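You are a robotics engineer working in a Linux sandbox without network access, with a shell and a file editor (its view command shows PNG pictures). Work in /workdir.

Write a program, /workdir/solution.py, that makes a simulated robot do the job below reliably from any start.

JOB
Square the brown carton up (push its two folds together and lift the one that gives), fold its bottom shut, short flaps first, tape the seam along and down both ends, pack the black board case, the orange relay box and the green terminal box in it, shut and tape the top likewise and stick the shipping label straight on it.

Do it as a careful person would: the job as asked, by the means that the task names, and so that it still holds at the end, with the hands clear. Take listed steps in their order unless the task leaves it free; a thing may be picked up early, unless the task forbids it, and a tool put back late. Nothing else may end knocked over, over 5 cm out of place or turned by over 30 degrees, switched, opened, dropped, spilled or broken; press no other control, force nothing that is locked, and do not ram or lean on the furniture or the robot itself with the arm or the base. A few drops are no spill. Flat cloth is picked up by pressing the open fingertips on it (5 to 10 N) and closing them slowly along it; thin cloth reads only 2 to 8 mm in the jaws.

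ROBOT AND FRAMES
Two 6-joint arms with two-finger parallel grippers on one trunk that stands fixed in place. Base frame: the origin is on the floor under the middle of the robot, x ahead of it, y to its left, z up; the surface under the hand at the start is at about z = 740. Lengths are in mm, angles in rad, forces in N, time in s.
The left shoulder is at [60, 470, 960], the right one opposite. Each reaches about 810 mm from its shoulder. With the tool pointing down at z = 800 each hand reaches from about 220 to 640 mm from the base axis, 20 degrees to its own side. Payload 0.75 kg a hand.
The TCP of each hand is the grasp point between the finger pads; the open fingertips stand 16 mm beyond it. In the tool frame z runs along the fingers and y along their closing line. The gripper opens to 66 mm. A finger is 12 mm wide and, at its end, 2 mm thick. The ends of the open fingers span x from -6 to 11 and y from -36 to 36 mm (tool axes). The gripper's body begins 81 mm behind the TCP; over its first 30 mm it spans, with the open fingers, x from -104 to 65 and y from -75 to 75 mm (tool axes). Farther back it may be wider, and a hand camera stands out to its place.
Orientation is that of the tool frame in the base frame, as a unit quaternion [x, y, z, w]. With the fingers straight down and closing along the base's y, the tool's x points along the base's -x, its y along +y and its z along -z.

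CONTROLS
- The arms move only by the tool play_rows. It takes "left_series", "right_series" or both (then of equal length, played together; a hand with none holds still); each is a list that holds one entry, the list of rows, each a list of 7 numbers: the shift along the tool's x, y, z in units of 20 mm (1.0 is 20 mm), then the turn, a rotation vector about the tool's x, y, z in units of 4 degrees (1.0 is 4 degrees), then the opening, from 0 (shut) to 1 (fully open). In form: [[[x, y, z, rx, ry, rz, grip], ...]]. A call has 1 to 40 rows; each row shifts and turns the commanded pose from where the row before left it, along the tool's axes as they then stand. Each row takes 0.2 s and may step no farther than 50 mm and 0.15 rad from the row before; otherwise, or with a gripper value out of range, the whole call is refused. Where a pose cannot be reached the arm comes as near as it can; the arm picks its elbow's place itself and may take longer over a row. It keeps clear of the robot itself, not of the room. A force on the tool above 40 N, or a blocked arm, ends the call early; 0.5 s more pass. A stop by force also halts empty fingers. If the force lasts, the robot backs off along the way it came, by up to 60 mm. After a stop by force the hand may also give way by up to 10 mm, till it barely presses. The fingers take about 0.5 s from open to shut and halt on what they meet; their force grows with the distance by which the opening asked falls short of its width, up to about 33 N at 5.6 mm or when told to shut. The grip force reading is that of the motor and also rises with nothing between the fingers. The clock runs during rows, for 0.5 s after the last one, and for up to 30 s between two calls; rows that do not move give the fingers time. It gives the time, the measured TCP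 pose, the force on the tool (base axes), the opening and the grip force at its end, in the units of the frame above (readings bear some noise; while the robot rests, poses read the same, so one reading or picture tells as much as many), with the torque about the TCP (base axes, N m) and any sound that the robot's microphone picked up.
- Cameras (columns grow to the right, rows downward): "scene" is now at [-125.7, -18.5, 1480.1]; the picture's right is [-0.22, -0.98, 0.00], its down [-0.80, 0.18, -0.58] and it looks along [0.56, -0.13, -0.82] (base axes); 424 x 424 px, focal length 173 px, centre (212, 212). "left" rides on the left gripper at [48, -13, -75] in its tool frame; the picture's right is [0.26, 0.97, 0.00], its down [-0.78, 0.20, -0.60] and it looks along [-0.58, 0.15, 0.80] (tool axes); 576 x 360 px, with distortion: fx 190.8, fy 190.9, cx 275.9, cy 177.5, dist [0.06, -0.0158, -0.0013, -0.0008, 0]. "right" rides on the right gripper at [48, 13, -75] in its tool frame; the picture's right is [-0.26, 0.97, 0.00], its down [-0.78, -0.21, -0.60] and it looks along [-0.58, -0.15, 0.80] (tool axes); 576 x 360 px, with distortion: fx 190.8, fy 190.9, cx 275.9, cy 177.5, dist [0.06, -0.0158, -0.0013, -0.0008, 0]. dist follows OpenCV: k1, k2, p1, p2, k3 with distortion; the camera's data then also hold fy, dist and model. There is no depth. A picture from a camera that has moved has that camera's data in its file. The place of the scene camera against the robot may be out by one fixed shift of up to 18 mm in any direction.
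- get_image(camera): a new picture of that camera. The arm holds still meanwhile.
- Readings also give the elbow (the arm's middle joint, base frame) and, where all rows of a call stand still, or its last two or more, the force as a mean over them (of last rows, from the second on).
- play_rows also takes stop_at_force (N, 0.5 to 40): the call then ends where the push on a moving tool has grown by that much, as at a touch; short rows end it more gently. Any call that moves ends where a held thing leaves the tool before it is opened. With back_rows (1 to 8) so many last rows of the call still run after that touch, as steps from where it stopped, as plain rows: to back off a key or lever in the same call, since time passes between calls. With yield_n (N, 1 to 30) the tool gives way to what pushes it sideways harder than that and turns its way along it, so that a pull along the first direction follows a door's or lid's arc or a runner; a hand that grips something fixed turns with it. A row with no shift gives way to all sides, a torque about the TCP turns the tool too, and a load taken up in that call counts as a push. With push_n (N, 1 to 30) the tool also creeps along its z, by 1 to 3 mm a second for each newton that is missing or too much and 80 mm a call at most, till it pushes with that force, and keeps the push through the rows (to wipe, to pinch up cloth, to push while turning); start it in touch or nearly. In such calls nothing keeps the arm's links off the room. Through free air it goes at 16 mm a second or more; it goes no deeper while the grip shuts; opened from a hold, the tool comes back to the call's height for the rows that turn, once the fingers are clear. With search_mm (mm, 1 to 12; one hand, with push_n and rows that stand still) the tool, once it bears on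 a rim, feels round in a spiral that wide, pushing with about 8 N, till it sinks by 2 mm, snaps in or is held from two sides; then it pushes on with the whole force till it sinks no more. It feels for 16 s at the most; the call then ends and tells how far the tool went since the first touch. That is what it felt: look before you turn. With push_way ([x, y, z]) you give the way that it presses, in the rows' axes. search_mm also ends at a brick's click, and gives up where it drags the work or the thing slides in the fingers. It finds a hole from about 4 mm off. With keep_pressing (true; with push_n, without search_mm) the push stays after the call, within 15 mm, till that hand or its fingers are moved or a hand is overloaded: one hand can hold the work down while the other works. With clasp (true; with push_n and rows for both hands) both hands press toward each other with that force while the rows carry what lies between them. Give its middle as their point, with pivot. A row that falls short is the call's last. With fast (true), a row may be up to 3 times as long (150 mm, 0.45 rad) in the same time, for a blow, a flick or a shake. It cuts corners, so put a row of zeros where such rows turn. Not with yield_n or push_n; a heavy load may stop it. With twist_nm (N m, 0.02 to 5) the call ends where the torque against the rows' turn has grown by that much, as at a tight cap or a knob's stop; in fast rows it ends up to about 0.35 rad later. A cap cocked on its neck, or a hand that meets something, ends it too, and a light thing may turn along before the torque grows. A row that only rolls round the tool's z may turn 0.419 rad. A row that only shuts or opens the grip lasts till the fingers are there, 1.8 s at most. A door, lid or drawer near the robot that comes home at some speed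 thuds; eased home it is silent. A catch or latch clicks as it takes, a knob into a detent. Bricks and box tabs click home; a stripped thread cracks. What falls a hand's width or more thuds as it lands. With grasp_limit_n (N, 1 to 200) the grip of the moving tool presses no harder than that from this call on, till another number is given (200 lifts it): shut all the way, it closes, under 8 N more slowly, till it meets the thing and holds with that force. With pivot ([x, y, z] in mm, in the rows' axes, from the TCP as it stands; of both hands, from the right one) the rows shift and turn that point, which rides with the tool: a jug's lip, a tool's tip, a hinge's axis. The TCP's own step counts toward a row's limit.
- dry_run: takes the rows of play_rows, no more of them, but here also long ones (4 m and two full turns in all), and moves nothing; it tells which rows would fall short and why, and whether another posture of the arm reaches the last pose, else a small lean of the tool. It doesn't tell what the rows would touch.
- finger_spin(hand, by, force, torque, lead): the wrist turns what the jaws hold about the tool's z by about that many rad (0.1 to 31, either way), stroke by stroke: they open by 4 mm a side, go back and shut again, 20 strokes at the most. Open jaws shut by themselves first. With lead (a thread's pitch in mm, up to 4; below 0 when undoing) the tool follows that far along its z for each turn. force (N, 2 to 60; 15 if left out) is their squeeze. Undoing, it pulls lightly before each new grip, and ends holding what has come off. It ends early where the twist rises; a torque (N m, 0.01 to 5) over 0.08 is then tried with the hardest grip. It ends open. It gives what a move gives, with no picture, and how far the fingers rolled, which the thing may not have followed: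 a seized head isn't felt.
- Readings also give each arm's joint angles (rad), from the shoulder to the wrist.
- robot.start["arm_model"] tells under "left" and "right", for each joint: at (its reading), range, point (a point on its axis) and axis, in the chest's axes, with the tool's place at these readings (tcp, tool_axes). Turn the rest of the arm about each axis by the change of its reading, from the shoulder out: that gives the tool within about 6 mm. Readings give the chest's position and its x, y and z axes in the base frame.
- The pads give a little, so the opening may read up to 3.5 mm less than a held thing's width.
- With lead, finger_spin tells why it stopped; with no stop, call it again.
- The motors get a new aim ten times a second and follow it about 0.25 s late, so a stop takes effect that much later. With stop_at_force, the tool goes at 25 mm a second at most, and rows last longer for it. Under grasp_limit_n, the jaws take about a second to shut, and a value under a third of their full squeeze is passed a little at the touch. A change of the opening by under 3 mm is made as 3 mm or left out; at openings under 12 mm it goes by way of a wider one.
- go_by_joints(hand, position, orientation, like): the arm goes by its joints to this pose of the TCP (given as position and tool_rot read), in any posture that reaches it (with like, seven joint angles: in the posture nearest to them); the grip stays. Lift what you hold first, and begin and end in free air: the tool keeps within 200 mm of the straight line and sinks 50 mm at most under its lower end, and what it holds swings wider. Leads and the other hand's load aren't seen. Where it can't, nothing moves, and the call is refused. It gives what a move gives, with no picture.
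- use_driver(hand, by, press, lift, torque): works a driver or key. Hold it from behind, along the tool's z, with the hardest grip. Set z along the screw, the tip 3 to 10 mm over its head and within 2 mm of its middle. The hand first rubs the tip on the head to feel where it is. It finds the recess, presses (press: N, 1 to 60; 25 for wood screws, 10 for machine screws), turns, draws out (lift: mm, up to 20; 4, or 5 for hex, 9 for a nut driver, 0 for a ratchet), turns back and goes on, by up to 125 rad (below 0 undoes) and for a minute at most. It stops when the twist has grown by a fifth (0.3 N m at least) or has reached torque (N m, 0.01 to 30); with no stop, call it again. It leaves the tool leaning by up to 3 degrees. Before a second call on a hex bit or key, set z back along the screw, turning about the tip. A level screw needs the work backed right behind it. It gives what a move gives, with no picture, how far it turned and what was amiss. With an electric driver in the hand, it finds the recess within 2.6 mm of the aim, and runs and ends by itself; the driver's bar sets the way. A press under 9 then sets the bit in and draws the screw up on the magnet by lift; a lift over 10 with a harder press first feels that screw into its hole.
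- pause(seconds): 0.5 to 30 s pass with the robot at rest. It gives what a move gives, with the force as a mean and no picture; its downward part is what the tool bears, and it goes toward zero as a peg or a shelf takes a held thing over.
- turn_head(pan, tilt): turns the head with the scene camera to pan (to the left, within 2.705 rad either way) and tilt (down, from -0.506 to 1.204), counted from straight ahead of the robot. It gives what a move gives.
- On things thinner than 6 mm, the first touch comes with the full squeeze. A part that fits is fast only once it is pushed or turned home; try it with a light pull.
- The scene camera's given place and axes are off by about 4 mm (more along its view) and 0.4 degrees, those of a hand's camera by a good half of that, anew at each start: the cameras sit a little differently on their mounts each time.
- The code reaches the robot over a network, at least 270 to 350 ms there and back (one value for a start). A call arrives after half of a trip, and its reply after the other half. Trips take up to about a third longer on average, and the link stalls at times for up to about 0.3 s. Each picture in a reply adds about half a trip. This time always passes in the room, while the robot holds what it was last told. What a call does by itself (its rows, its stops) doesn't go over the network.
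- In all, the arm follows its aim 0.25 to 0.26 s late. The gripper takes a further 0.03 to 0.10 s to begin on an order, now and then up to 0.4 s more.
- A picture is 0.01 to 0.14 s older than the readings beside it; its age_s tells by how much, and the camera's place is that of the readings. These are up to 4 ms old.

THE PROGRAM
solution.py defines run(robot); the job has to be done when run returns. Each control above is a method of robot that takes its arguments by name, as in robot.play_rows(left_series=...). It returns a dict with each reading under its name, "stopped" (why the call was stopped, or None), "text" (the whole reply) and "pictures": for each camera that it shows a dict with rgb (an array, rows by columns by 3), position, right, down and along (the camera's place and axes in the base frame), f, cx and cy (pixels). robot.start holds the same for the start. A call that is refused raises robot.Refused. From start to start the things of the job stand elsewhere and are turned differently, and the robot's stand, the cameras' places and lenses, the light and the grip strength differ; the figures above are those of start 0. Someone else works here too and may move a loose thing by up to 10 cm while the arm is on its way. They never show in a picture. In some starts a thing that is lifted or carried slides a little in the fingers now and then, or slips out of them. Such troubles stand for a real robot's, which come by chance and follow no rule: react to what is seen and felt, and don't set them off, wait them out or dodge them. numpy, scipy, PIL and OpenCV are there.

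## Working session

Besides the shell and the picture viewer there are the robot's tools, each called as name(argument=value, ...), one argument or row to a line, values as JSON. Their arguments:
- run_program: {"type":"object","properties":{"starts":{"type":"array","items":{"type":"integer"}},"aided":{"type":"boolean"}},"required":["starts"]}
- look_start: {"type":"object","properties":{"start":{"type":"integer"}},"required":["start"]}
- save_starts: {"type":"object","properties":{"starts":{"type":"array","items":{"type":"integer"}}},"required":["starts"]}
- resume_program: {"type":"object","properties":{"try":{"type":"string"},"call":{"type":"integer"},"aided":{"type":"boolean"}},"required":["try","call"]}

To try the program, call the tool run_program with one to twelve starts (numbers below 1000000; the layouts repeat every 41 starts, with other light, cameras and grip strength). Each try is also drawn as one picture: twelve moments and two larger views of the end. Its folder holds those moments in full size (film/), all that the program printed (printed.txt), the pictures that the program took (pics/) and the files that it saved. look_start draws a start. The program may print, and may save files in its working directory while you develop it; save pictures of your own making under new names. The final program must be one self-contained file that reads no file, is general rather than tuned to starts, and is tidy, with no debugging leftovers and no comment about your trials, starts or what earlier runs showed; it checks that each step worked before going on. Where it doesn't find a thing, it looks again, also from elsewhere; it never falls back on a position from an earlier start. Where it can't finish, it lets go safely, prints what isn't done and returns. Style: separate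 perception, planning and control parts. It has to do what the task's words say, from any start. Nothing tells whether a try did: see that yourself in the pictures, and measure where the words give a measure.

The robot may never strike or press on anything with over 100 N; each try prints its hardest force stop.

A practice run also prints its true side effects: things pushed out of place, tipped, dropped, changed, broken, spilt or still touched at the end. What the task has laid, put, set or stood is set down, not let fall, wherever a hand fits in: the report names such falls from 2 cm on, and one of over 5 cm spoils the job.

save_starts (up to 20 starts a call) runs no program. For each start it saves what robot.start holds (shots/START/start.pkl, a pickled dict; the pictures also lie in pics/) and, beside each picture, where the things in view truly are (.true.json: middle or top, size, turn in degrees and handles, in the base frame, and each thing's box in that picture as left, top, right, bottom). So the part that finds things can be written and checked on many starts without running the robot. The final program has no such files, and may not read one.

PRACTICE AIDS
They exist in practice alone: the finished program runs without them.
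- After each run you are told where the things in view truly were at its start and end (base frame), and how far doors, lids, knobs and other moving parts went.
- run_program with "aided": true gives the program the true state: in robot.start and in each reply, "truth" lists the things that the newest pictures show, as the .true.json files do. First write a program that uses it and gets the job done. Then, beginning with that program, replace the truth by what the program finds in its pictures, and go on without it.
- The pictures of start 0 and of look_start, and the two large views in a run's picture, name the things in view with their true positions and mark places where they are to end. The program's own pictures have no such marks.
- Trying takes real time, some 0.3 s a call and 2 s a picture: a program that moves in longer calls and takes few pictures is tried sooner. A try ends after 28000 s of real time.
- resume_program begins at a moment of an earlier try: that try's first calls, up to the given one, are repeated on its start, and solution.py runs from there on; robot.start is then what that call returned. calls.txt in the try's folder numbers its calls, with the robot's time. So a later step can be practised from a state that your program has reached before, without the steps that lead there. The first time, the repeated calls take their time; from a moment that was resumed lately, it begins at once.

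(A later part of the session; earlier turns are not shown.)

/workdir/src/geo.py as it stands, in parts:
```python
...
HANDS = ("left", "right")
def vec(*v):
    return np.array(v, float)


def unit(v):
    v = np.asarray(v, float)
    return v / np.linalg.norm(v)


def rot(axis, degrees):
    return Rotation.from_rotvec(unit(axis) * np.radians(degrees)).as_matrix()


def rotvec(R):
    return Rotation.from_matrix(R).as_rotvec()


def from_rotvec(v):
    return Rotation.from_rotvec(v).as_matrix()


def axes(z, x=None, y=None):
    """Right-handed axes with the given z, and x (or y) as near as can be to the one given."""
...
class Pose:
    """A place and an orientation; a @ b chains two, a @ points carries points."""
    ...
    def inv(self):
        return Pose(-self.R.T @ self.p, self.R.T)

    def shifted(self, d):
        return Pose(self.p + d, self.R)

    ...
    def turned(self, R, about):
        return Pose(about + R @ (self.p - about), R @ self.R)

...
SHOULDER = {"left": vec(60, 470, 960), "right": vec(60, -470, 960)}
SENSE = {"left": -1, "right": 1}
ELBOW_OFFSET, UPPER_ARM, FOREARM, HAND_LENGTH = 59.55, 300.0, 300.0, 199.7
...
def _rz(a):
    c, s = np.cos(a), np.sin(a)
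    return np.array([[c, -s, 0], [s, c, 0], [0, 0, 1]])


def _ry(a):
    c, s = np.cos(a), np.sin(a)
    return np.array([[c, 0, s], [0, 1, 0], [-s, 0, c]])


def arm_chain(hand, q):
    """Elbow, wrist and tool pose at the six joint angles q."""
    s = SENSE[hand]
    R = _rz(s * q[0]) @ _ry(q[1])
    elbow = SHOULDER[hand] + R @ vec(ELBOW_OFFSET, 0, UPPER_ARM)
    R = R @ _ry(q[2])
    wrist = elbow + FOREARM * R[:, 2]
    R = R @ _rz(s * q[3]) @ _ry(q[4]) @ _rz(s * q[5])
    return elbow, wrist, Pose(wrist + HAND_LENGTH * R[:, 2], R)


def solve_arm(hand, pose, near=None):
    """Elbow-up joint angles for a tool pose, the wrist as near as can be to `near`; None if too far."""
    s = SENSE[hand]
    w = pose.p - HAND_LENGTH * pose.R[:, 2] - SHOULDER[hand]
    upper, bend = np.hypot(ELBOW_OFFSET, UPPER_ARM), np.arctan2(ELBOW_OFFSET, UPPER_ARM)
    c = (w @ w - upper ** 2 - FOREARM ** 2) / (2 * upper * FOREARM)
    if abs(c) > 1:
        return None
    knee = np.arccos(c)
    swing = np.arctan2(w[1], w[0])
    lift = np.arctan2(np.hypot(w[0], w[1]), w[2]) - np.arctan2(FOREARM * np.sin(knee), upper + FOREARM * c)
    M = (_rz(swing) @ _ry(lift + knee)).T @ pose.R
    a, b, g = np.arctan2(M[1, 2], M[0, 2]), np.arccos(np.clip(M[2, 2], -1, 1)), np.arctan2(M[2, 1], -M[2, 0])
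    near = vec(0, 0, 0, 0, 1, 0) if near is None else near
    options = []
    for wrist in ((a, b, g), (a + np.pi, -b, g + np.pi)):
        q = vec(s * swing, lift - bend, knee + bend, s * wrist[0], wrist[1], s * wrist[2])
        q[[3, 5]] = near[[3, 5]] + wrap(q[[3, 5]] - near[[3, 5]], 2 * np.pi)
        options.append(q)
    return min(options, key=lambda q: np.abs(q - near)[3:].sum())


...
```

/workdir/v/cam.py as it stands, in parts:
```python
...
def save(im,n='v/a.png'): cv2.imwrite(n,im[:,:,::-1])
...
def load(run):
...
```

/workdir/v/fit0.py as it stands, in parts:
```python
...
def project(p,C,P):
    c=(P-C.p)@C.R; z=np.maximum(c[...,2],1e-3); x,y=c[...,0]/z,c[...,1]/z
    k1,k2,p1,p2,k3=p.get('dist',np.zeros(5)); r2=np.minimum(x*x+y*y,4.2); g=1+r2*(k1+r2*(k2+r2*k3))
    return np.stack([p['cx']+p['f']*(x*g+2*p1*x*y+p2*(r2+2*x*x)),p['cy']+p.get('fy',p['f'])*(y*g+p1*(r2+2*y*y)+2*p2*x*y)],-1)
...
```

View /workdir/v/a.png

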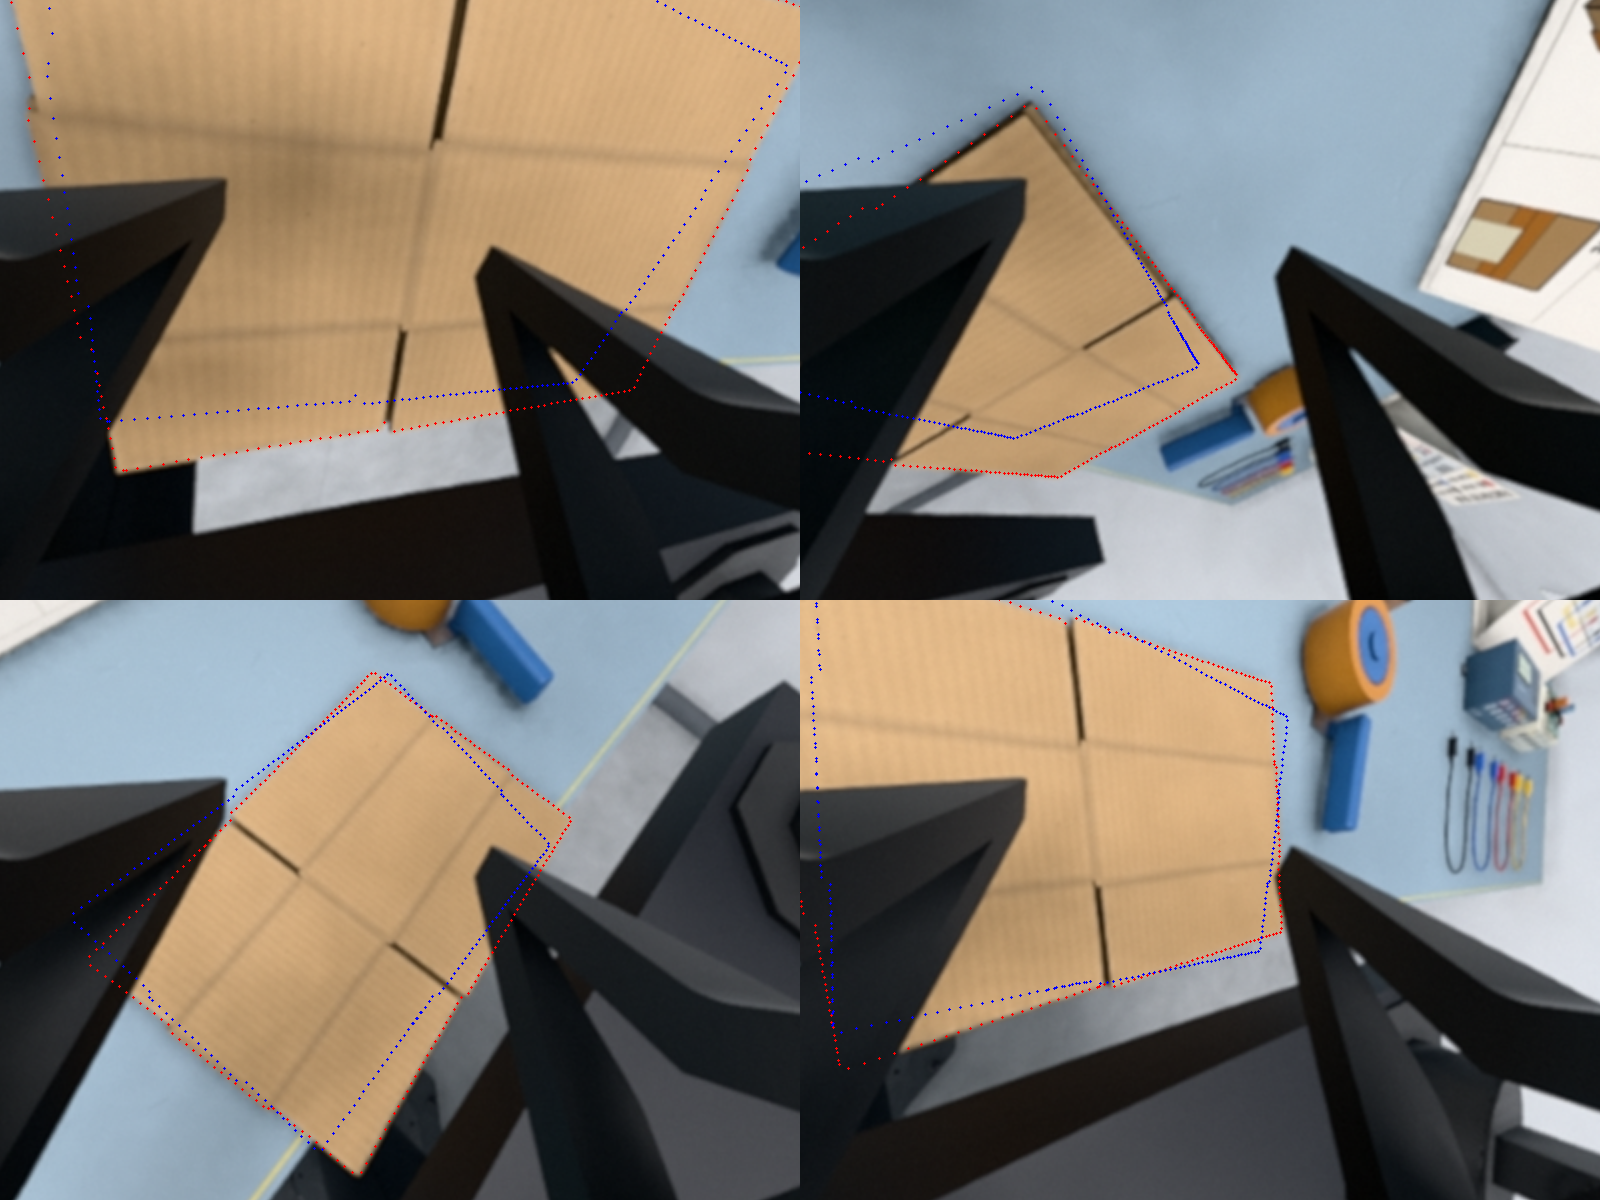

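```bash
cd /workdir; python3 v/fit0.py 016_start17 | cut -c1-120 | head -12; cat > v/fit1.py <<'E'
import sys; sys.path.insert(0,'/workdir/v')
from fit0 import *
np.set_printoptions(precision=2)
def frames(h,q):
    s=SENSE[h]; from geo import _rz,_ry
    R0=_rz(s*q[0]); R1=R0@_ry(q[1]); el=SHOULDER[h]+R1@vec(ELBOW_OFFSET,0,UPPER_ARM); R2=R1@_ry(q[2]); w=el+FOREARM*R2[:,2]; R3=R2@_rz(s*q[3]); R4=R3@_ry(q[4]); R5=R4@_rz(s*q[5])
    ax=[s*Z,R0[:,1],R1[:,1],s*R2[:,2],R3[:,1],s*R4[:,2]]; pt=[SHOULDER[h],SHOULDER[h],el,w,w,w]
    masses=[(1,.79,(SHOULDER[h]+el)/2+R1@vec(-10,0,56)),(2,.32,el+105*R2[:,2]),(3,.41,el+250*R2[:,2]),(4,.11,w+47*R4[:,2]),(5,.75,w+R5@vec(-15,0,120))]
    tau=np.array([sum(m*9.81*np.cross(c-pt[j],-Z)@ax[j] for k,m,c in masses if k>=j)/1000 for j in range(6)])
    return tau
def fit(run,use):
    D=pickle.load(open('/workdir/v/cal_%s.pkl'%run,'rb'))
    for d in D: d['tau']=frames(d['h'],d['q']); d['mount']=d['tool'].inv()@d['C0']; d['fk']=arm_chain(d['h'],d['q'])[2].inv()@d['tool']
    for i,d in enumerate(D): d['dir']=np.sign(d['q']-D[i-1]['q']) if i else np.zeros(6)
    pri=dict(off=[5]*6,sag=[1]*6,play=[1]*6,dir=[1]*6,mount=[2,2,2,.3,.3,.3],base=[.4,.4,.4,.3,.01,.01])
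    def cam(d,P):
        q=d['q']+np.radians(P['off']+P['sag']*d['tau']+P['play']*np.tanh(d['tau']/.03)+P['dir']*d['dir'])
        T=arm_chain(d['h'],q)[2]@d['fk']; m=P['mount']
        C=T@d['mount']@Pose(m[:3],from_rotvec(np.radians(m[3:])))
        return C.turned(rot(Z,P['base'][3]),vec(380,-140,740)).shifted(P['base'][:3]),T
    def unpack(x):
        P={k:np.zeros(6) for k in pri}
        for i,k in enumerate(use): P[k]=x[6*i:6*i+6]
        return P
    def res(x):
        P=unpack(x); return np.concatenate([((project(d['p'],cam(d,P)[0],d['pts'][::3])-d['m'][::3])*d['n'][::3]).sum(1) for d in D]+[P[k]/np.array(pri[k])*2 for k in use])
    s=least_squares(res,np.zeros(6*len(use)),loss='soft_l1',f_scale=.5); P=unpack(s.x)
    e=[];a=[]
    for d in D:
        C,T=cam(d,P); t=d['C']@C.inv()@T; e.append(t.p-T.p); a.append(np.degrees(rotvec(t.R@T.R.T)))
    print(run,use,'med px %.2f'%np.median(abs(s.fun)),'tcp err med %.1f 90%% %.1f'%tuple(np.percentile(np.linalg.norm(e,axis=1),[50,90])),'ang %.2f %.2f'%tuple(np.percentile(np.linalg.norm(a,axis=1),[50,90])))
    for k in use: print('   ',k,P[k])
    return D,P
if __name__=='__main__':
  for run in sys.argv[1:]:
    for use in (['off'],['off','sag','base'],['off','sag','mount','base'],['off','sag','play','dir','mount','base']): D,P=fit(run,use)
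    print(np.array([d['tau'] for d in D]).std(0),np.mean([d['fk'].p for d in D],0),np.std([d['fk'].p for d in D],0))
E
python3 v/fit1.py 016_start34 016_start17
```

```text
4 l n 134 med 0.10 dp [-4.   4.7 -7.1] dr [ 1.2 -0.6 -2.6] sd 3.2 q [0.9 0.5 1.6 0.9 1.2 0.2]
6 l n 163 med 0.13 dp [ 4.9  3.1 -1.8] dr [ 2.2 -0.8 -0.8] sd 1.5 q [ 1.2  0.6  0.9 -0.1  1.8 -0.8]
8 l n 98 med 0.12 dp [ 5.2  4.1 -0.4] dr [ 2.2  0.2 -0.9] sd 2.7 q [0.9 0.7 0.8 0.  1.9 0.3]
10 l n 172 med 0.08 dp [ -0.6   4.6 -10.3] dr [ 1.5 -0.8 -2. ] sd 2.3 q [ 0.9  0.2  1.6  0.5  1.1 -0.5]
12 l n 157 med 0.13 dp [ 1.8  2.1 -5.9] dr [ 2.1 -0.6 -1.7] sd 1.5 q [ 0.9  0.5  1.2  0.2  1.2 -2. ]
14 l n 188 med 0.09 dp [-1.9  0.9 -7. ] dr [ 1.5 -0.2 -2.1] sd 1.0 q [ 0.5  0.6  1.2  0.7  1.4 -2.1]
16 l n 167 med 0.13 dp [ 4.5 -0.1 -4.6] dr [ 2.5 -0.7 -0.9] sd 3.0 q [ 0.8  0.3  1.6 -0.6  0.5 -1.6]
18 l n 175 med 0.08 dp [ 1.8 -2.5 -5.7] dr [ 2.3 -1.6 -1. ] sd 0.9 q [ 1.2  0.5  1.4 -0.4  0.4 -2.5]
20 l n 165 med 0.08 dp [ 4.5 -3.4 -1.1] dr [ 1.7 -2.1 -0.4] sd 0.8 q [ 1.2  0.7  1.3 -1.5  0.5 -1.9]
22 l n 202 med 0.11 dp [ 4.6 -1.8  4.1] dr [ 1.2 -2.2 -0.6] sd 1.1 q [ 1.5  0.6  1.5 -1.4  1.3 -0.6]
24 l n 141 med 0.12 dp [ 5.  -0.9 -3.6] dr [ 1.8 -2.  -1. ] sd 1.4 q [ 1.3  0.6  1.5 -0.8  0.6 -1.2]
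26 l n 175 med 0.11 dp [ 5.5  3.4 -2.7] dr [ 2.2 -0.7 -1. ] sd 1.0 q [ 1.1  0.7  0.9 -0.   1.6 -1. ]
016_start34 ['off'] med px 0.61 tcp err med 4.4 90% 6.7 ang 0.59 1.03
    off [ 1.91  1.97 -1.94 -5.39 -0.11 -3.29]
016_start34 ['off', 'sag', 'base'] med px 0.42 tcp err med 2.3 90% 4.3 ang 0.41 0.82
    off [ 1.75  0.44 -0.97 -5.49 -0.37 -3.54]
    sag [-0.    0.02  0.13 -0.45 -0.46 -0.3 ]
    base [ 0.04 -5.21 -5.86  0.3   0.    0.  ]
016_start34 ['off', 'sag', 'mount', 'base'] med px 0.22 tcp err med 2.0 90% 3.1 ang 0.29 0.56
    off [ 1.79  0.67 -0.57 -5.45 -0.5  -3.28]
    sag [-0.   -0.    0.03  0.12  0.13  0.5 ]
    mount [-1.14 -1.99  5.71 -0.11  0.07  0.18]
    base [ 0.04 -2.69 -0.86  0.26  0.    0.  ]
016_start34 ['off', 'sag', 'play', 'dir', 'mount', 'base'] med px 0.21 tcp err med 2.0 90% 3.1 ang 0.30 0.56
    off [ 1.8   0.62 -0.57 -5.45 -0.5  -3.28]
    sag [ 0.    0.    0.03  0.12  0.14 -0.12]
    play [ 0.    0.02 -0.02 -0.   -0.    0.04]
    dir [-0.01 -0.01  0.   -0.01 -0.    0.01]
    mount [-1.15 -1.96  5.81 -0.09  0.07  0.16]
    base [ 0.04 -2.5  -0.79  0.25  0.    0.  ]
[0.   1.12 0.25 0.3  0.24 0.04] [-0.01 -0.04  0.05] [0.33 0.32 0.31]
016_start17 ['off'] med px 0.47 tcp err med 2.7 90% 4.5 ang 0.36 0.54
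    off [ 0.27  0.87 -0.78 -1.81  1.36 -0.54]
016_start17 ['off', 'sag', 'base'] med px 0.26 tcp err med 1.8 90% 3.9 ang 0.28 0.56
    off [ 0.05  0.46 -0.23 -1.68  1.34 -0.47]
    sag [-0.   -0.02  0.03 -0.22 -0.26  0.08]
    base [ 0.08 -3.28 -2.6  -0.62  0.    0.  ]
016_start17 ['off', 'sag', 'mount', 'base'] med px 0.18 tcp err med 1.4 90% 2.5 ang 0.18 0.36
    off [ 0.05  0.04  0.19 -1.67  1.09 -0.69]
    sag [-0.   -0.01  0.04  0.03 -0.01 -0.13]
    mount [ 0.72 -2.05  2.39 -0.02  0.04  0.02]
    base [ 0.08 -3.44 -0.07 -0.42  0.    0.  ]
016_start17 ['off', 'sag', 'play', 'dir', 'mount', 'base'] med px 0.18 tcp err med 1.3 90% 2.5 ang 0.18 0.37
    off [ 0.05 -0.04  0.26 -1.67  1.08 -0.69]
    sag [ 0.   -0.    0.03  0.01  0.02  0.28]
    play [ 0.   -0.    0.01  0.01 -0.01 -0.05]
    dir [ 0.01 -0.    0.01  0.    0.    0.  ]
    mount [ 0.74 -2.06  2.5  -0.02  0.03  0.02]
    base [ 0.08 -3.51 -0.04 -0.43  0.    0.  ]
[0.   1.13 0.29 0.32 0.29 0.04] [-0.13  0.01  0.02] [0.33 0.29 0.32]
```

```bash
cd /workdir; cat > v/track.py <<'E'
import sys; sys.path.insert(0,'/workdir/v')
from fit1 import *
import matplotlib
E
cat > v/track.py <<'E'
import sys; sys.path.insert(0,'/workdir/v')
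from fit1 import *
def calls(run):
    f=open(sorted(glob.glob(f'/workdir/runs/{run}*'))[-1]+'/calls.pkl','rb')
    try:
        while 1: yield pickle.load(f)
    except EOFError: return
def meas(r,h): return Pose(r[h+'_position'],Rotation.from_quat(r[h+'_tool_rot']).as_matrix())
def data(run,h='left'):
    out=[]
    for name,kw,r in calls(run):
        if name=='start': cmd=meas(r,h); qc=solve_arm(h,cmd); qm=np.delete(r[h+'_joint angles'],2); continue
        if name!='play_rows' or h+'_series' not in kw: continue
        q0=qc
        for row in kw[h+'_series'][0]:
            cmd=cmd@Pose(np.array(row[:3])*20,from_rotvec(np.radians(4)*np.array(row[3:6]))); qc=solve_arm(h,cmd,qc)
        prev=qm; qm=np.delete(r[h+'_joint angles'],2)
        out.append(dict(qc=qc,qm=qm,dq=qc-q0,dm=qm-prev,tau=frames(h,qm),F=r[h+'_wrist_force'],M=r[h+'_ft_torque']))
    return out
if __name__=='__main__':
    im=np.full((600,1500,3),255,np.uint8)
    for run,col in (('016_start34',(255,0,0)),('016_start17',(0,0,255))):
        D=data(run); e=np.degrees([d['qm']-d['qc'] for d in D]); tau=np.array([d['tau'] for d in D]); s=np.array([d['dm'] for d in D])
        for j in range(6):
            ok=abs(s[:,j])>.03; A=np.c_[np.ones(len(D)),np.sign(s[:,j]),tau[:,j],np.sign(s[:,j])*abs(tau[:,j])]
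            c=np.linalg.lstsq(A[ok],e[ok,j],rcond=None)[0]; print(run,j,c,'rms %.3f of %.3f'%(np.std(e[ok,j]-A[ok]@c),np.std(e[:,j])),'tau',tau[:,j].min().round(2),tau[:,j].max().round(2))
            for k in range(len(D)):
                cv2.circle(im,(int(250*j+125+s[k,j]*80),int(150-e[k,j]*90)),2,col,-1); cv2.circle(im,(int(250*j+125+(tau[k,j]-tau[:,j].mean())/(np.ptp(tau[:,j])+1e-6)*200),int(450-e[k,j]*90)),2,col,-1)
    for y in (150,450): cv2.line(im,(0,y),(1500,y),(0,0,0))
    for j in range(6): cv2.line(im,(250*j,0),(250*j,600),(0,0,0))
    save(im)
E
python3 v/track.py
```

```text
016_start34 0 [ 0.02 -0.07  0.    0.  ] rms 0.115 of 0.130 tau 0.0 0.0
016_start34 1 [-1.72 -1.14  0.29  0.04] rms 0.244 of 0.792 tau 5.23 9.91
016_start34 2 [-3.01  3.12  0.65 -0.86] rms 0.530 of 0.618 tau 2.97 4.34
016_start34 3 [-0.38 -0.14  0.25 -0.12] rms 0.264 of 0.344 tau -0.66 0.74
016_start34 4 [ 0.47 -0.03  0.35 -0.29] rms 0.326 of 0.364 tau -0.57 0.69
016_start34 5 [ 0.   -0.13  3.84 -0.62] rms 0.265 of 0.328 tau -0.07 0.09
016_start17 0 [-0.   -0.05  0.    0.  ] rms 0.127 of 0.138 tau 0.0 0.0
016_start17 1 [-1.18 -0.67  0.22 -0.02] rms 0.176 of 0.698 tau 5.08 9.84
016_start17 2 [ 0.71 -0.84 -0.28  0.13] rms 0.402 of 0.512 tau 2.94 4.36
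016_start17 3 [-0.35 -0.31  0.06  0.1 ] rms 0.395 of 0.473 tau -0.66 0.73
016_start17 4 [ 0.32 -0.27  0.65  0.5 ] rms 0.271 of 0.380 tau -0.58 0.7
016_start17 5 [ 0.06 -0.18  4.84 -0.81] rms 0.281 of 0.410 tau -0.07 0.09
```

View /workdir/v/a.png

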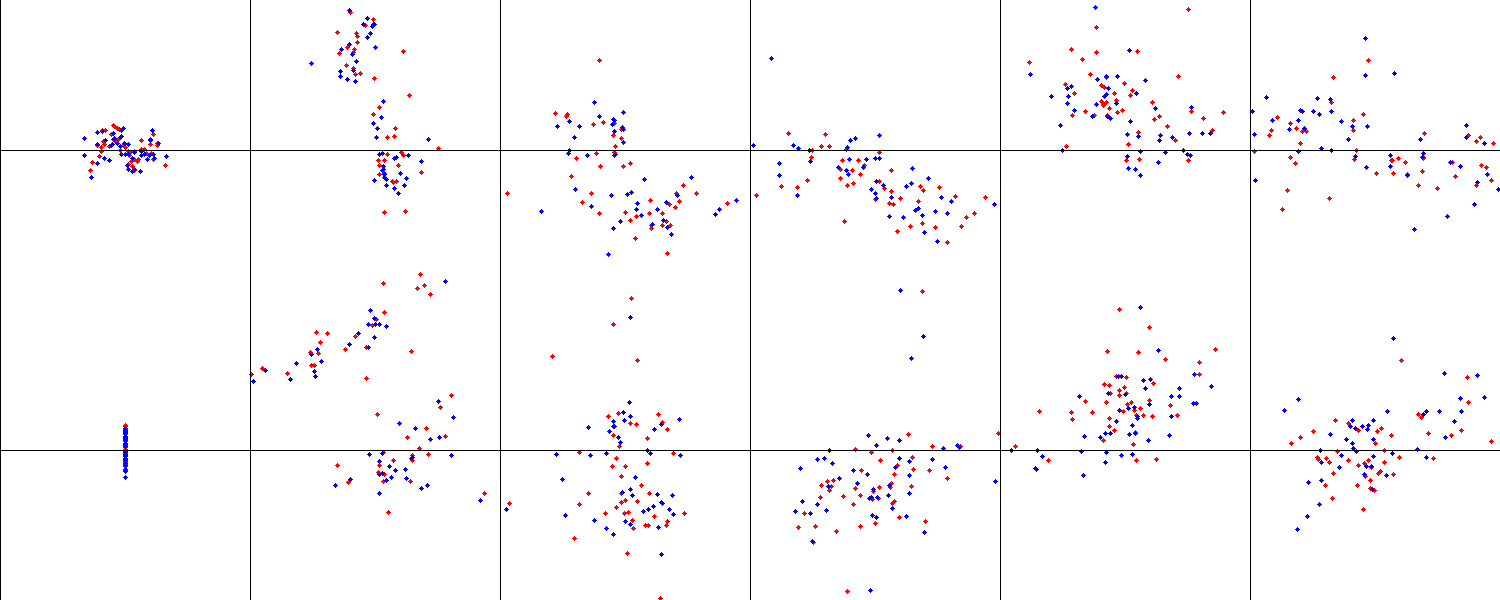

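```bash
cd /workdir; cat > v/track2.py <<'E'
import sys; sys.path.insert(0,'/workdir/v')
from track import *
from geo import _rz,_ry
np.set_printoptions(precision=3)
def jac(h,q):
    s=SENSE[h]
    R0=_rz(s*q[0]); R1=R0@_ry(q[1]); el=SHOULDER[h]+R1@vec(ELBOW_OFFSET,0,UPPER_ARM); R2=R1@_ry(q[2]); w=el+FOREARM*R2[:,2]; R3=R2@_rz(s*q[3]); R4=R3@_ry(q[4])
    ax=np.array([s*Z,R0[:,1],R1[:,1],s*R2[:,2],R3[:,1],s*R4[:,2]]); pt=np.array([SHOULDER[h],SHOULDER[h],el,w,w,w])
    return np.vstack([np.cross(ax,w+HAND_LENGTH*R4[:,2]-pt).T/1000,ax.T])
if __name__=='__main__':
  im=np.full((600,1500,3),255,np.uint8)
  for run,col in (('016_start34',(255,0,0)),('016_start17',(0,0,255))):
    D=data(run); h='left'
    t=np.array([jac(h,d['qm']).T@np.r_[d['F'],d['M']] for d in D]); tau=np.array([d['tau'] for d in D]); s=np.array([d['dm'] for d in D])
    P=[arm_chain(h,d['qc'])[2] for d in D]
    def err(x):
        E=Pose(x[:3],from_rotvec(x[3:6]/300)); c=vec(340,80,1040)
        return np.degrees([d['qm']-solve_arm(h,(E@p.shifted(-c)).shifted(c),d['qc']) for d,p in zip(D,P)])
    def res(x): return np.r_[(err(x)-x[6:12]*t-x[12:18]*tau).ravel(),x[:6]*.01]
    so=least_squares(res,np.zeros(18),loss='soft_l1',f_scale=.1); x=so.x
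    print(run,'E',x[:6],'\n deg/Nm',x[6:12],'\n grav',x[12:18],'\n rms',so.fun[:-6].reshape(-1,6).std(0))
    for j in range(6):
        ok=abs(s[:,j])>.05; A=np.c_[np.ones(len(D)),np.sign(s[:,j]),tau[:,j],np.sign(s[:,j])*abs(tau[:,j])]
        c=np.linalg.lstsq(A[ok][:,:2],t[ok,j],rcond=None)[0]; print('  ',j,c,'rms %.3f'%np.std(t[ok,j]-A[ok][:,:2]@c))
        k0=100/abs(t[:,j]).max()
        for k in range(len(D)):
            cv2.circle(im,(int(250*j+125+s[k,j]*80),int(150-t[k,j]*k0)),2,col,-1); cv2.circle(im,(int(250*j+125+(tau[k,j]-tau[:,j].mean())/(np.ptp(tau[:,j])+1e-6)*200),int(450-t[k,j]*k0)),2,col,-1)
  for y in (150,450): cv2.line(im,(0,y),(1500,y),(0,0,0))
  for j in range(6): cv2.line(im,(250*j,0),(250*j,600),(0,0,0))
  save(im)
E
python3 v/track2.py
```

```text
016_start34 E [ 1.086 -1.022  4.06  -0.875 -2.48  -0.859] 
 deg/Nm [ 0.005  0.244  0.154  0.023 -0.059  2.244] 
 grav [52.022  0.061  0.115  0.487  0.639 -1.149] 
 rms [0.13  0.878 0.4   0.245 0.317 0.23 ]
   0 [-0.07   0.101] rms 0.928
   1 [ 0.815 -0.062] rms 1.406
   2 [ 0.383 -3.045] rms 1.145
   3 [0.06  0.006] rms 0.307
   4 [0.281 1.058] rms 2.202
   5 [-0.008 -0.022] rms 0.042
016_start17 E [ 0.719 -0.452  5.546 -2.365 -3.191 -0.259] 
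 deg/Nm [-0.014  0.215  0.149 -0.013 -0.035 -0.426] 
 grav [23.536  0.047  0.06   0.615  0.861  5.095] 
 rms [0.135 0.735 0.36  0.378 0.296 0.31 ]
   0 [-0.164  0.077] rms 1.045
   1 [ 0.719 -0.276] rms 1.285
   2 [ 0.124 -2.594] rms 1.570
   3 [ 0.053 -0.008] rms 0.303
   4 [0.492 0.986] rms 1.959
   5 [0.005 0.   ] rms 0.058
```

View /workdir/v/a.png

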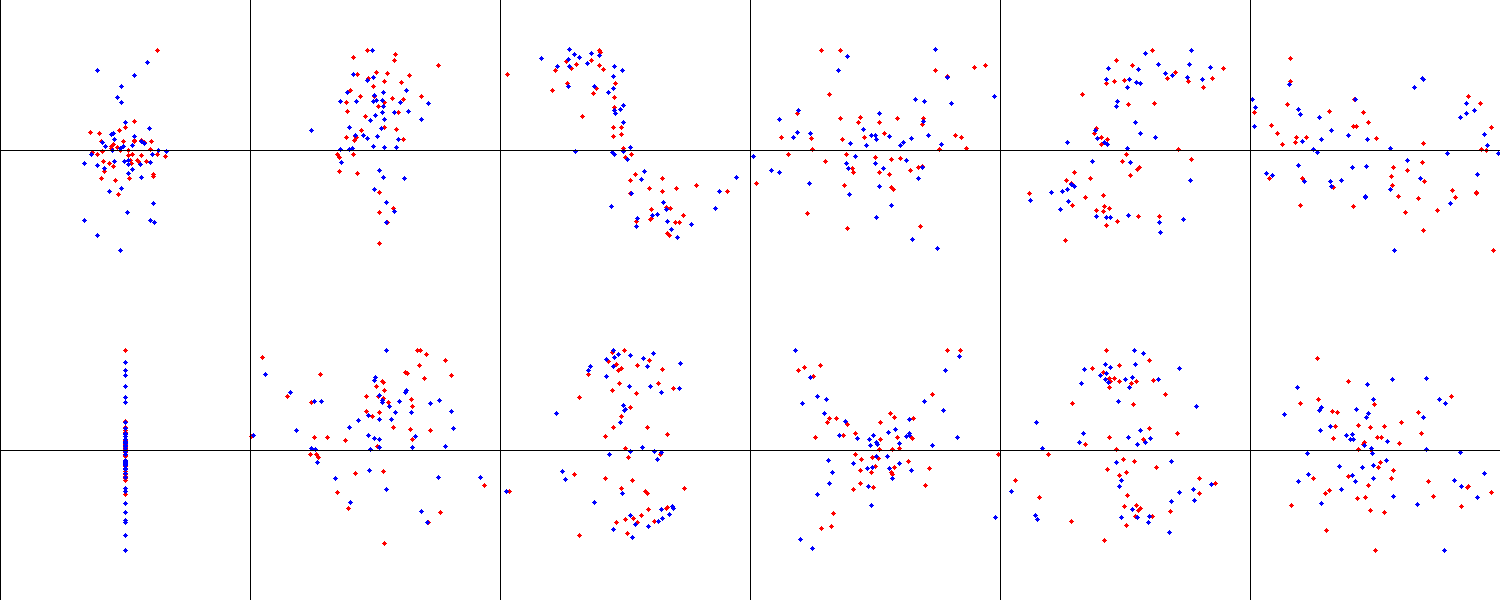

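```bash
cd /workdir; cat > v/track3.py <<'E'
import sys; sys.path.insert(0,'/workdir/v')
from track import *
np.set_printoptions(precision=3)
def seq(run,h):
    out=[]
    for name,kw,r in calls(run):
        if name=='start': cmd=meas(r,h); qc=solve_arm(h,cmd); p0=cmd; continue
        if name!='play_rows' or h+'_series' not in kw: continue
        path=[]
        for row in kw[h+'_series'][0]:
            cmd=cmd@Pose(np.array(row[:3])*20,from_rotvec(np.radians(4)*np.array(row[3:6]))); qc=solve_arm(h,cmd,qc); path.append(qc)
        qm=np.delete(r[h+'_joint angles'],2); out.append(dict(path=np.array(path),P=cmd,qm=qm,tau=frames(h,qm),taus=np.array([frames(h,q) for q in path]),M=meas(r,h)))
    return out,p0
if __name__=='__main__':
  h='left'
  for run in ('016_start34','016_start17'):
    D,p0=seq(run,h); print(p0.p,np.degrees(rotvec(p0.R@axes(-Z,x=-X).T)))
    def sim(x):
        E=Pose(x[:3],from_rotvec(x[3:6]/300)); g,f,k=x[6:12],x[12:18],x[18:24]; q=np.degrees(D[0]['path'][0]); out=[]
        for d in D:
            for c,t in zip(np.degrees(d['path']),d['taus']):
                w=f+k*abs(t); q=np.clip(q,c+g*t-w,c+g*t+w)
            dq=solve_arm(h,(E@d['P'].shifted(-p0.p)).shifted(p0.p),d['path'][-1])-d['path'][-1]
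            out.append(np.radians(q)+dq)
        return np.array(out)
    qm=np.array([d['qm'] for d in D])
    so=least_squares(lambda x:np.r_[np.degrees(sim(x)-qm).ravel(),x[:6]*.01,x[6:]*.05],np.r_[np.zeros(12),np.ones(6)*.2,np.zeros(6)],loss='soft_l1',f_scale=.1); x=so.x
    e=[arm_chain(h,a)[2].p-arm_chain(h,b)[2].p for a,b in zip(sim(x),qm)]
    print(run,'E',x[:3],np.degrees(x[3:6]/300),'\n g',x[6:12],'\n f',x[12:18],'\n k',x[18:],'\n rms',so.fun[:-24].reshape(-1,6).std(0),'mm',np.std(e,0))
E
python3 v/track3.py
```

```text
[ 375.7  181.  1001.6] [ 0.573  0.573 -0.229]
016_start34 E [ 0.819 -0.204 10.237] [-0.825 -0.869 -0.113] 
 g [ 0.     0.187  0.078  0.532  0.368 -0.548] 
 f [ 0.091  0.844 -0.214  0.155  0.124  0.207] 
 k [ 0.     0.001  0.173  0.088  0.147 -0.588] 
 rms [0.087 0.281 0.385 0.189 0.279 0.216] mm [0.866 0.807 2.014]
[333.4 115.1 978. ] [ 0.802  0.573 -0.229]
016_start17 E [ 1.17  -0.692  8.912] [-0.744 -0.799 -0.038] 
 g [0.    0.159 0.075 0.418 0.402 1.485] 
 f [0.07  0.567 0.189 0.235 0.293 0.18 ] 
 k [-0.     0.036  0.068 -0.067 -0.277  0.573] 
 rms [0.118 0.231 0.299 0.255 0.228 0.246] mm [1.051 0.74  2.061]
```

```bash
cd /workdir; python3 - <<'E'
s=open('src/geo.py').read()
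a=s.index("def arm_chain"); b=s.index("def solve_arm")
s=s[:a]+'''def arm_chain(hand, q):
    """Elbow, wrist and tool pose at the six joint angles q."""
    s = SENSE[hand]
    R = _rz(s * q[0]) @ _ry(q[1])
    elbow = SHOULDER[hand] + R @ vec(ELBOW_OFFSET, 0, UPPER_ARM)
    R = R @ _ry(q[2])
    wrist = elbow + FOREARM * R[:, 2]
    R = R @ _rz(s * q[3]) @ _ry(q[4]) @ _rz(s * q[5])
    return elbow, wrist, Pose(wrist + HAND_LENGTH * R[:, 2], R)


def tool_pose(hand, q):
    return arm_chain(hand, q)[2]


def weight_torques(hand, q):
    """The torques (N m) that the arm's own weight puts on its joints."""
    s, shoulder = SENSE[hand], SHOULDER[hand]
    elbow, wrist, tool = arm_chain(hand, q)
    across, along = _rz(s * q[0])[:, 1], unit(wrist - elbow)
    pitch = from_rotvec(along * s * q[3]) @ across
    joints = [(s * Z, shoulder), (across, shoulder), (across, elbow), (s * along, wrist), (pitch, wrist)]
    masses = [(1, 0.79, shoulder + 0.67 * (elbow - shoulder)), (2, 0.73, elbow + 186 * along),
              (5, 0.86, tool @ vec(-13, 0, -89))]
    return np.array([sum(9.81e-3 * kg * np.cross(Z, at - point) @ axis for last, kg, at in masses if last >= j)
                     for j, (axis, point) in enumerate(joints)] + [0.0])


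'''+s[b:]
open('src/geo.py','w').write(s)
E
python3 - <<'E'
import sys; sys.path.insert(0,'/workdir/v')
from fit1 import *
for h in HANDS:
  q=vec(.5,.4,1.2,.7,1.1,.3); print(frames(h,q),weight_torques(h,q))
r=load('016_start17')[3]; print({k:v for k,v in r['pic'].items() if k!='rgb'}); print(r['last'])
for s in range(0,40,4):
    st=pickle.load(open(f'/workdir/shots/{s}/start.pkl','rb'))
    print(s,[ (st[h+'_position'],st[h+'_tool_rot']) for h in HANDS],st['head pan, tilt'] if 'head pan, tilt' in st else list(st))
E
```

```text
[ 0.    7.8   4.36 -0.48  0.37  0.08] [ 0.    7.93  4.36 -0.48  0.37  0.  ]
[ 0.    7.8   4.36 -0.48  0.37  0.08] [ 0.    7.93  4.36 -0.48  0.37  0.  ]
{'position': array([ 314.9,   85.1, 1090. ]), 'right': array([0.38, 0.92, 0.09]), 'down': array([ 0.83, -0.38,  0.4 ]), 'along': array([ 0.41, -0.08, -0.91]), 'f': 190.8, 'cx': 275.9, 'cy': 177.5, 'fy': 190.9, 'dist': array([ 0.06, -0.02, -0.  , -0.  ,  0.  ]), 'model': 'radial', 'age_s': 0.024}
{'stopped': None, 'time_s': 16.3, 'left_position': [346.1, 80.0, 1005.7], 'left_tool_rot': [0.31, 0.943, 0.051, -0.107], 'left_wrist_force': [-11.1, 14.7, -5.3], 'left_ft_torque': [-0.18, -0.26, 0.04], 'left_finger_gap': 66.0, 'left_finger_force': 0.2, 'left_joint angles': [0.922, 0.668, 0.0, 0.763, 0.042, 1.944, 0.297], 'left_elbow': [201.0, 285.0, 1158.1], 'right_position': [297.2, -545.6, 1204.6], 'right_tool_rot': [0.146, 0.953, -0.033, 0.263], 'right_wrist_force': [2.7, -1.7, 2.4], 'right_ft_torque': [0.04, 0.0, 0.06], 'right_finger_gap': 66.0, 'right_finger_force': 0.1, 'right_joint angles': [-0.33, -0.602, 0.0, 1.705, 0.026, 1.503, -0.021], 'right_elbow': [-54.1, -431.1, 1241.2], "left joints allow a turn about the tool's z of": [3.316, -2.618], 'chest position': [0.0, 0.1, 960.0], 'chest axes': [[1.0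, 0.0, 0.0], [0.0, 1.0, 0.0], [0.0, 0.0, 1.0]], 'head pan, tilt': [-0.126, 0.963]}
0 [([341.8, 83.5, 1037.2], [0.002, 1.0, 0.006, -0.005]), ([369.5, -275.5, 1051.3], [-0.002, 1.0, -0.004, -0.006])] [-0.223, 0.958]
4 [([317.6, 154.8, 1032.7], [0.002, 1.0, 0.006, -0.005]), ([326.9, -132.4, 1007.1], [-0.002, 1.0, -0.006, -0.004])] [-0.019, 0.752]
8 [([288.0, 12.3, 1067.9], [0.003, 1.0, 0.008, -0.004]), ([374.5, -345.4, 1000.2], [-0.001, 1.0, -0.002, -0.006])] [-0.157, 0.922]
12 [([284.6, 45.2, 1049.3], [0.002, 1.0, 0.009, -0.004]), ([443.8, -314.6, 1018.2], [-0.001, 1.0, -0.003, -0.005])] [-0.236, 1.114]
16 [([324.3, 139.0, 1049.2], [0.002, 1.0, 0.006, -0.005]), ([332.7, -115.3, 1038.9], [-0.002, 1.0, -0.006, -0.006])] [0.201, 1.028]
20 [([338.8, 95.7, 997.6], [0.003, 1.0, 0.006, -0.005]), ([263.6, -118.9, 1079.7], [-0.002, 1.0, -0.006, -0.003])] [-0.084, 1.002]
24 [([381.7, 168.3, 982.2], [0.002, 1.0, 0.004, -0.005]), ([395.3, -130.2, 972.1], [-0.003, 1.0, -0.006, -0.005])] [0.066, 0.836]
28 [([353.4, 223.1, 1008.3], [0.002, 1.0, 0.005, -0.005]), ([343.2, -79.2, 1019.7], [-0.003, 1.0, -0.007, -0.005])] [0.25, 0.819]
32 [([315.0, 159.8, 1046.9], [0.001, 1.0, 0.005, -0.005]), ([328.2, -128.9, 995.9], [-0.002, 1.0, -0.006, -0.004])] [0.124, 0.86]
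36 [([280.8, 66.3, 1048.7], [0.002, 1.0, 0.008, -0.004]), ([349.1, -228.9, 978.0], [-0.003, 1.0, -0.004, -0.004])] [0.012, 0.771]
```

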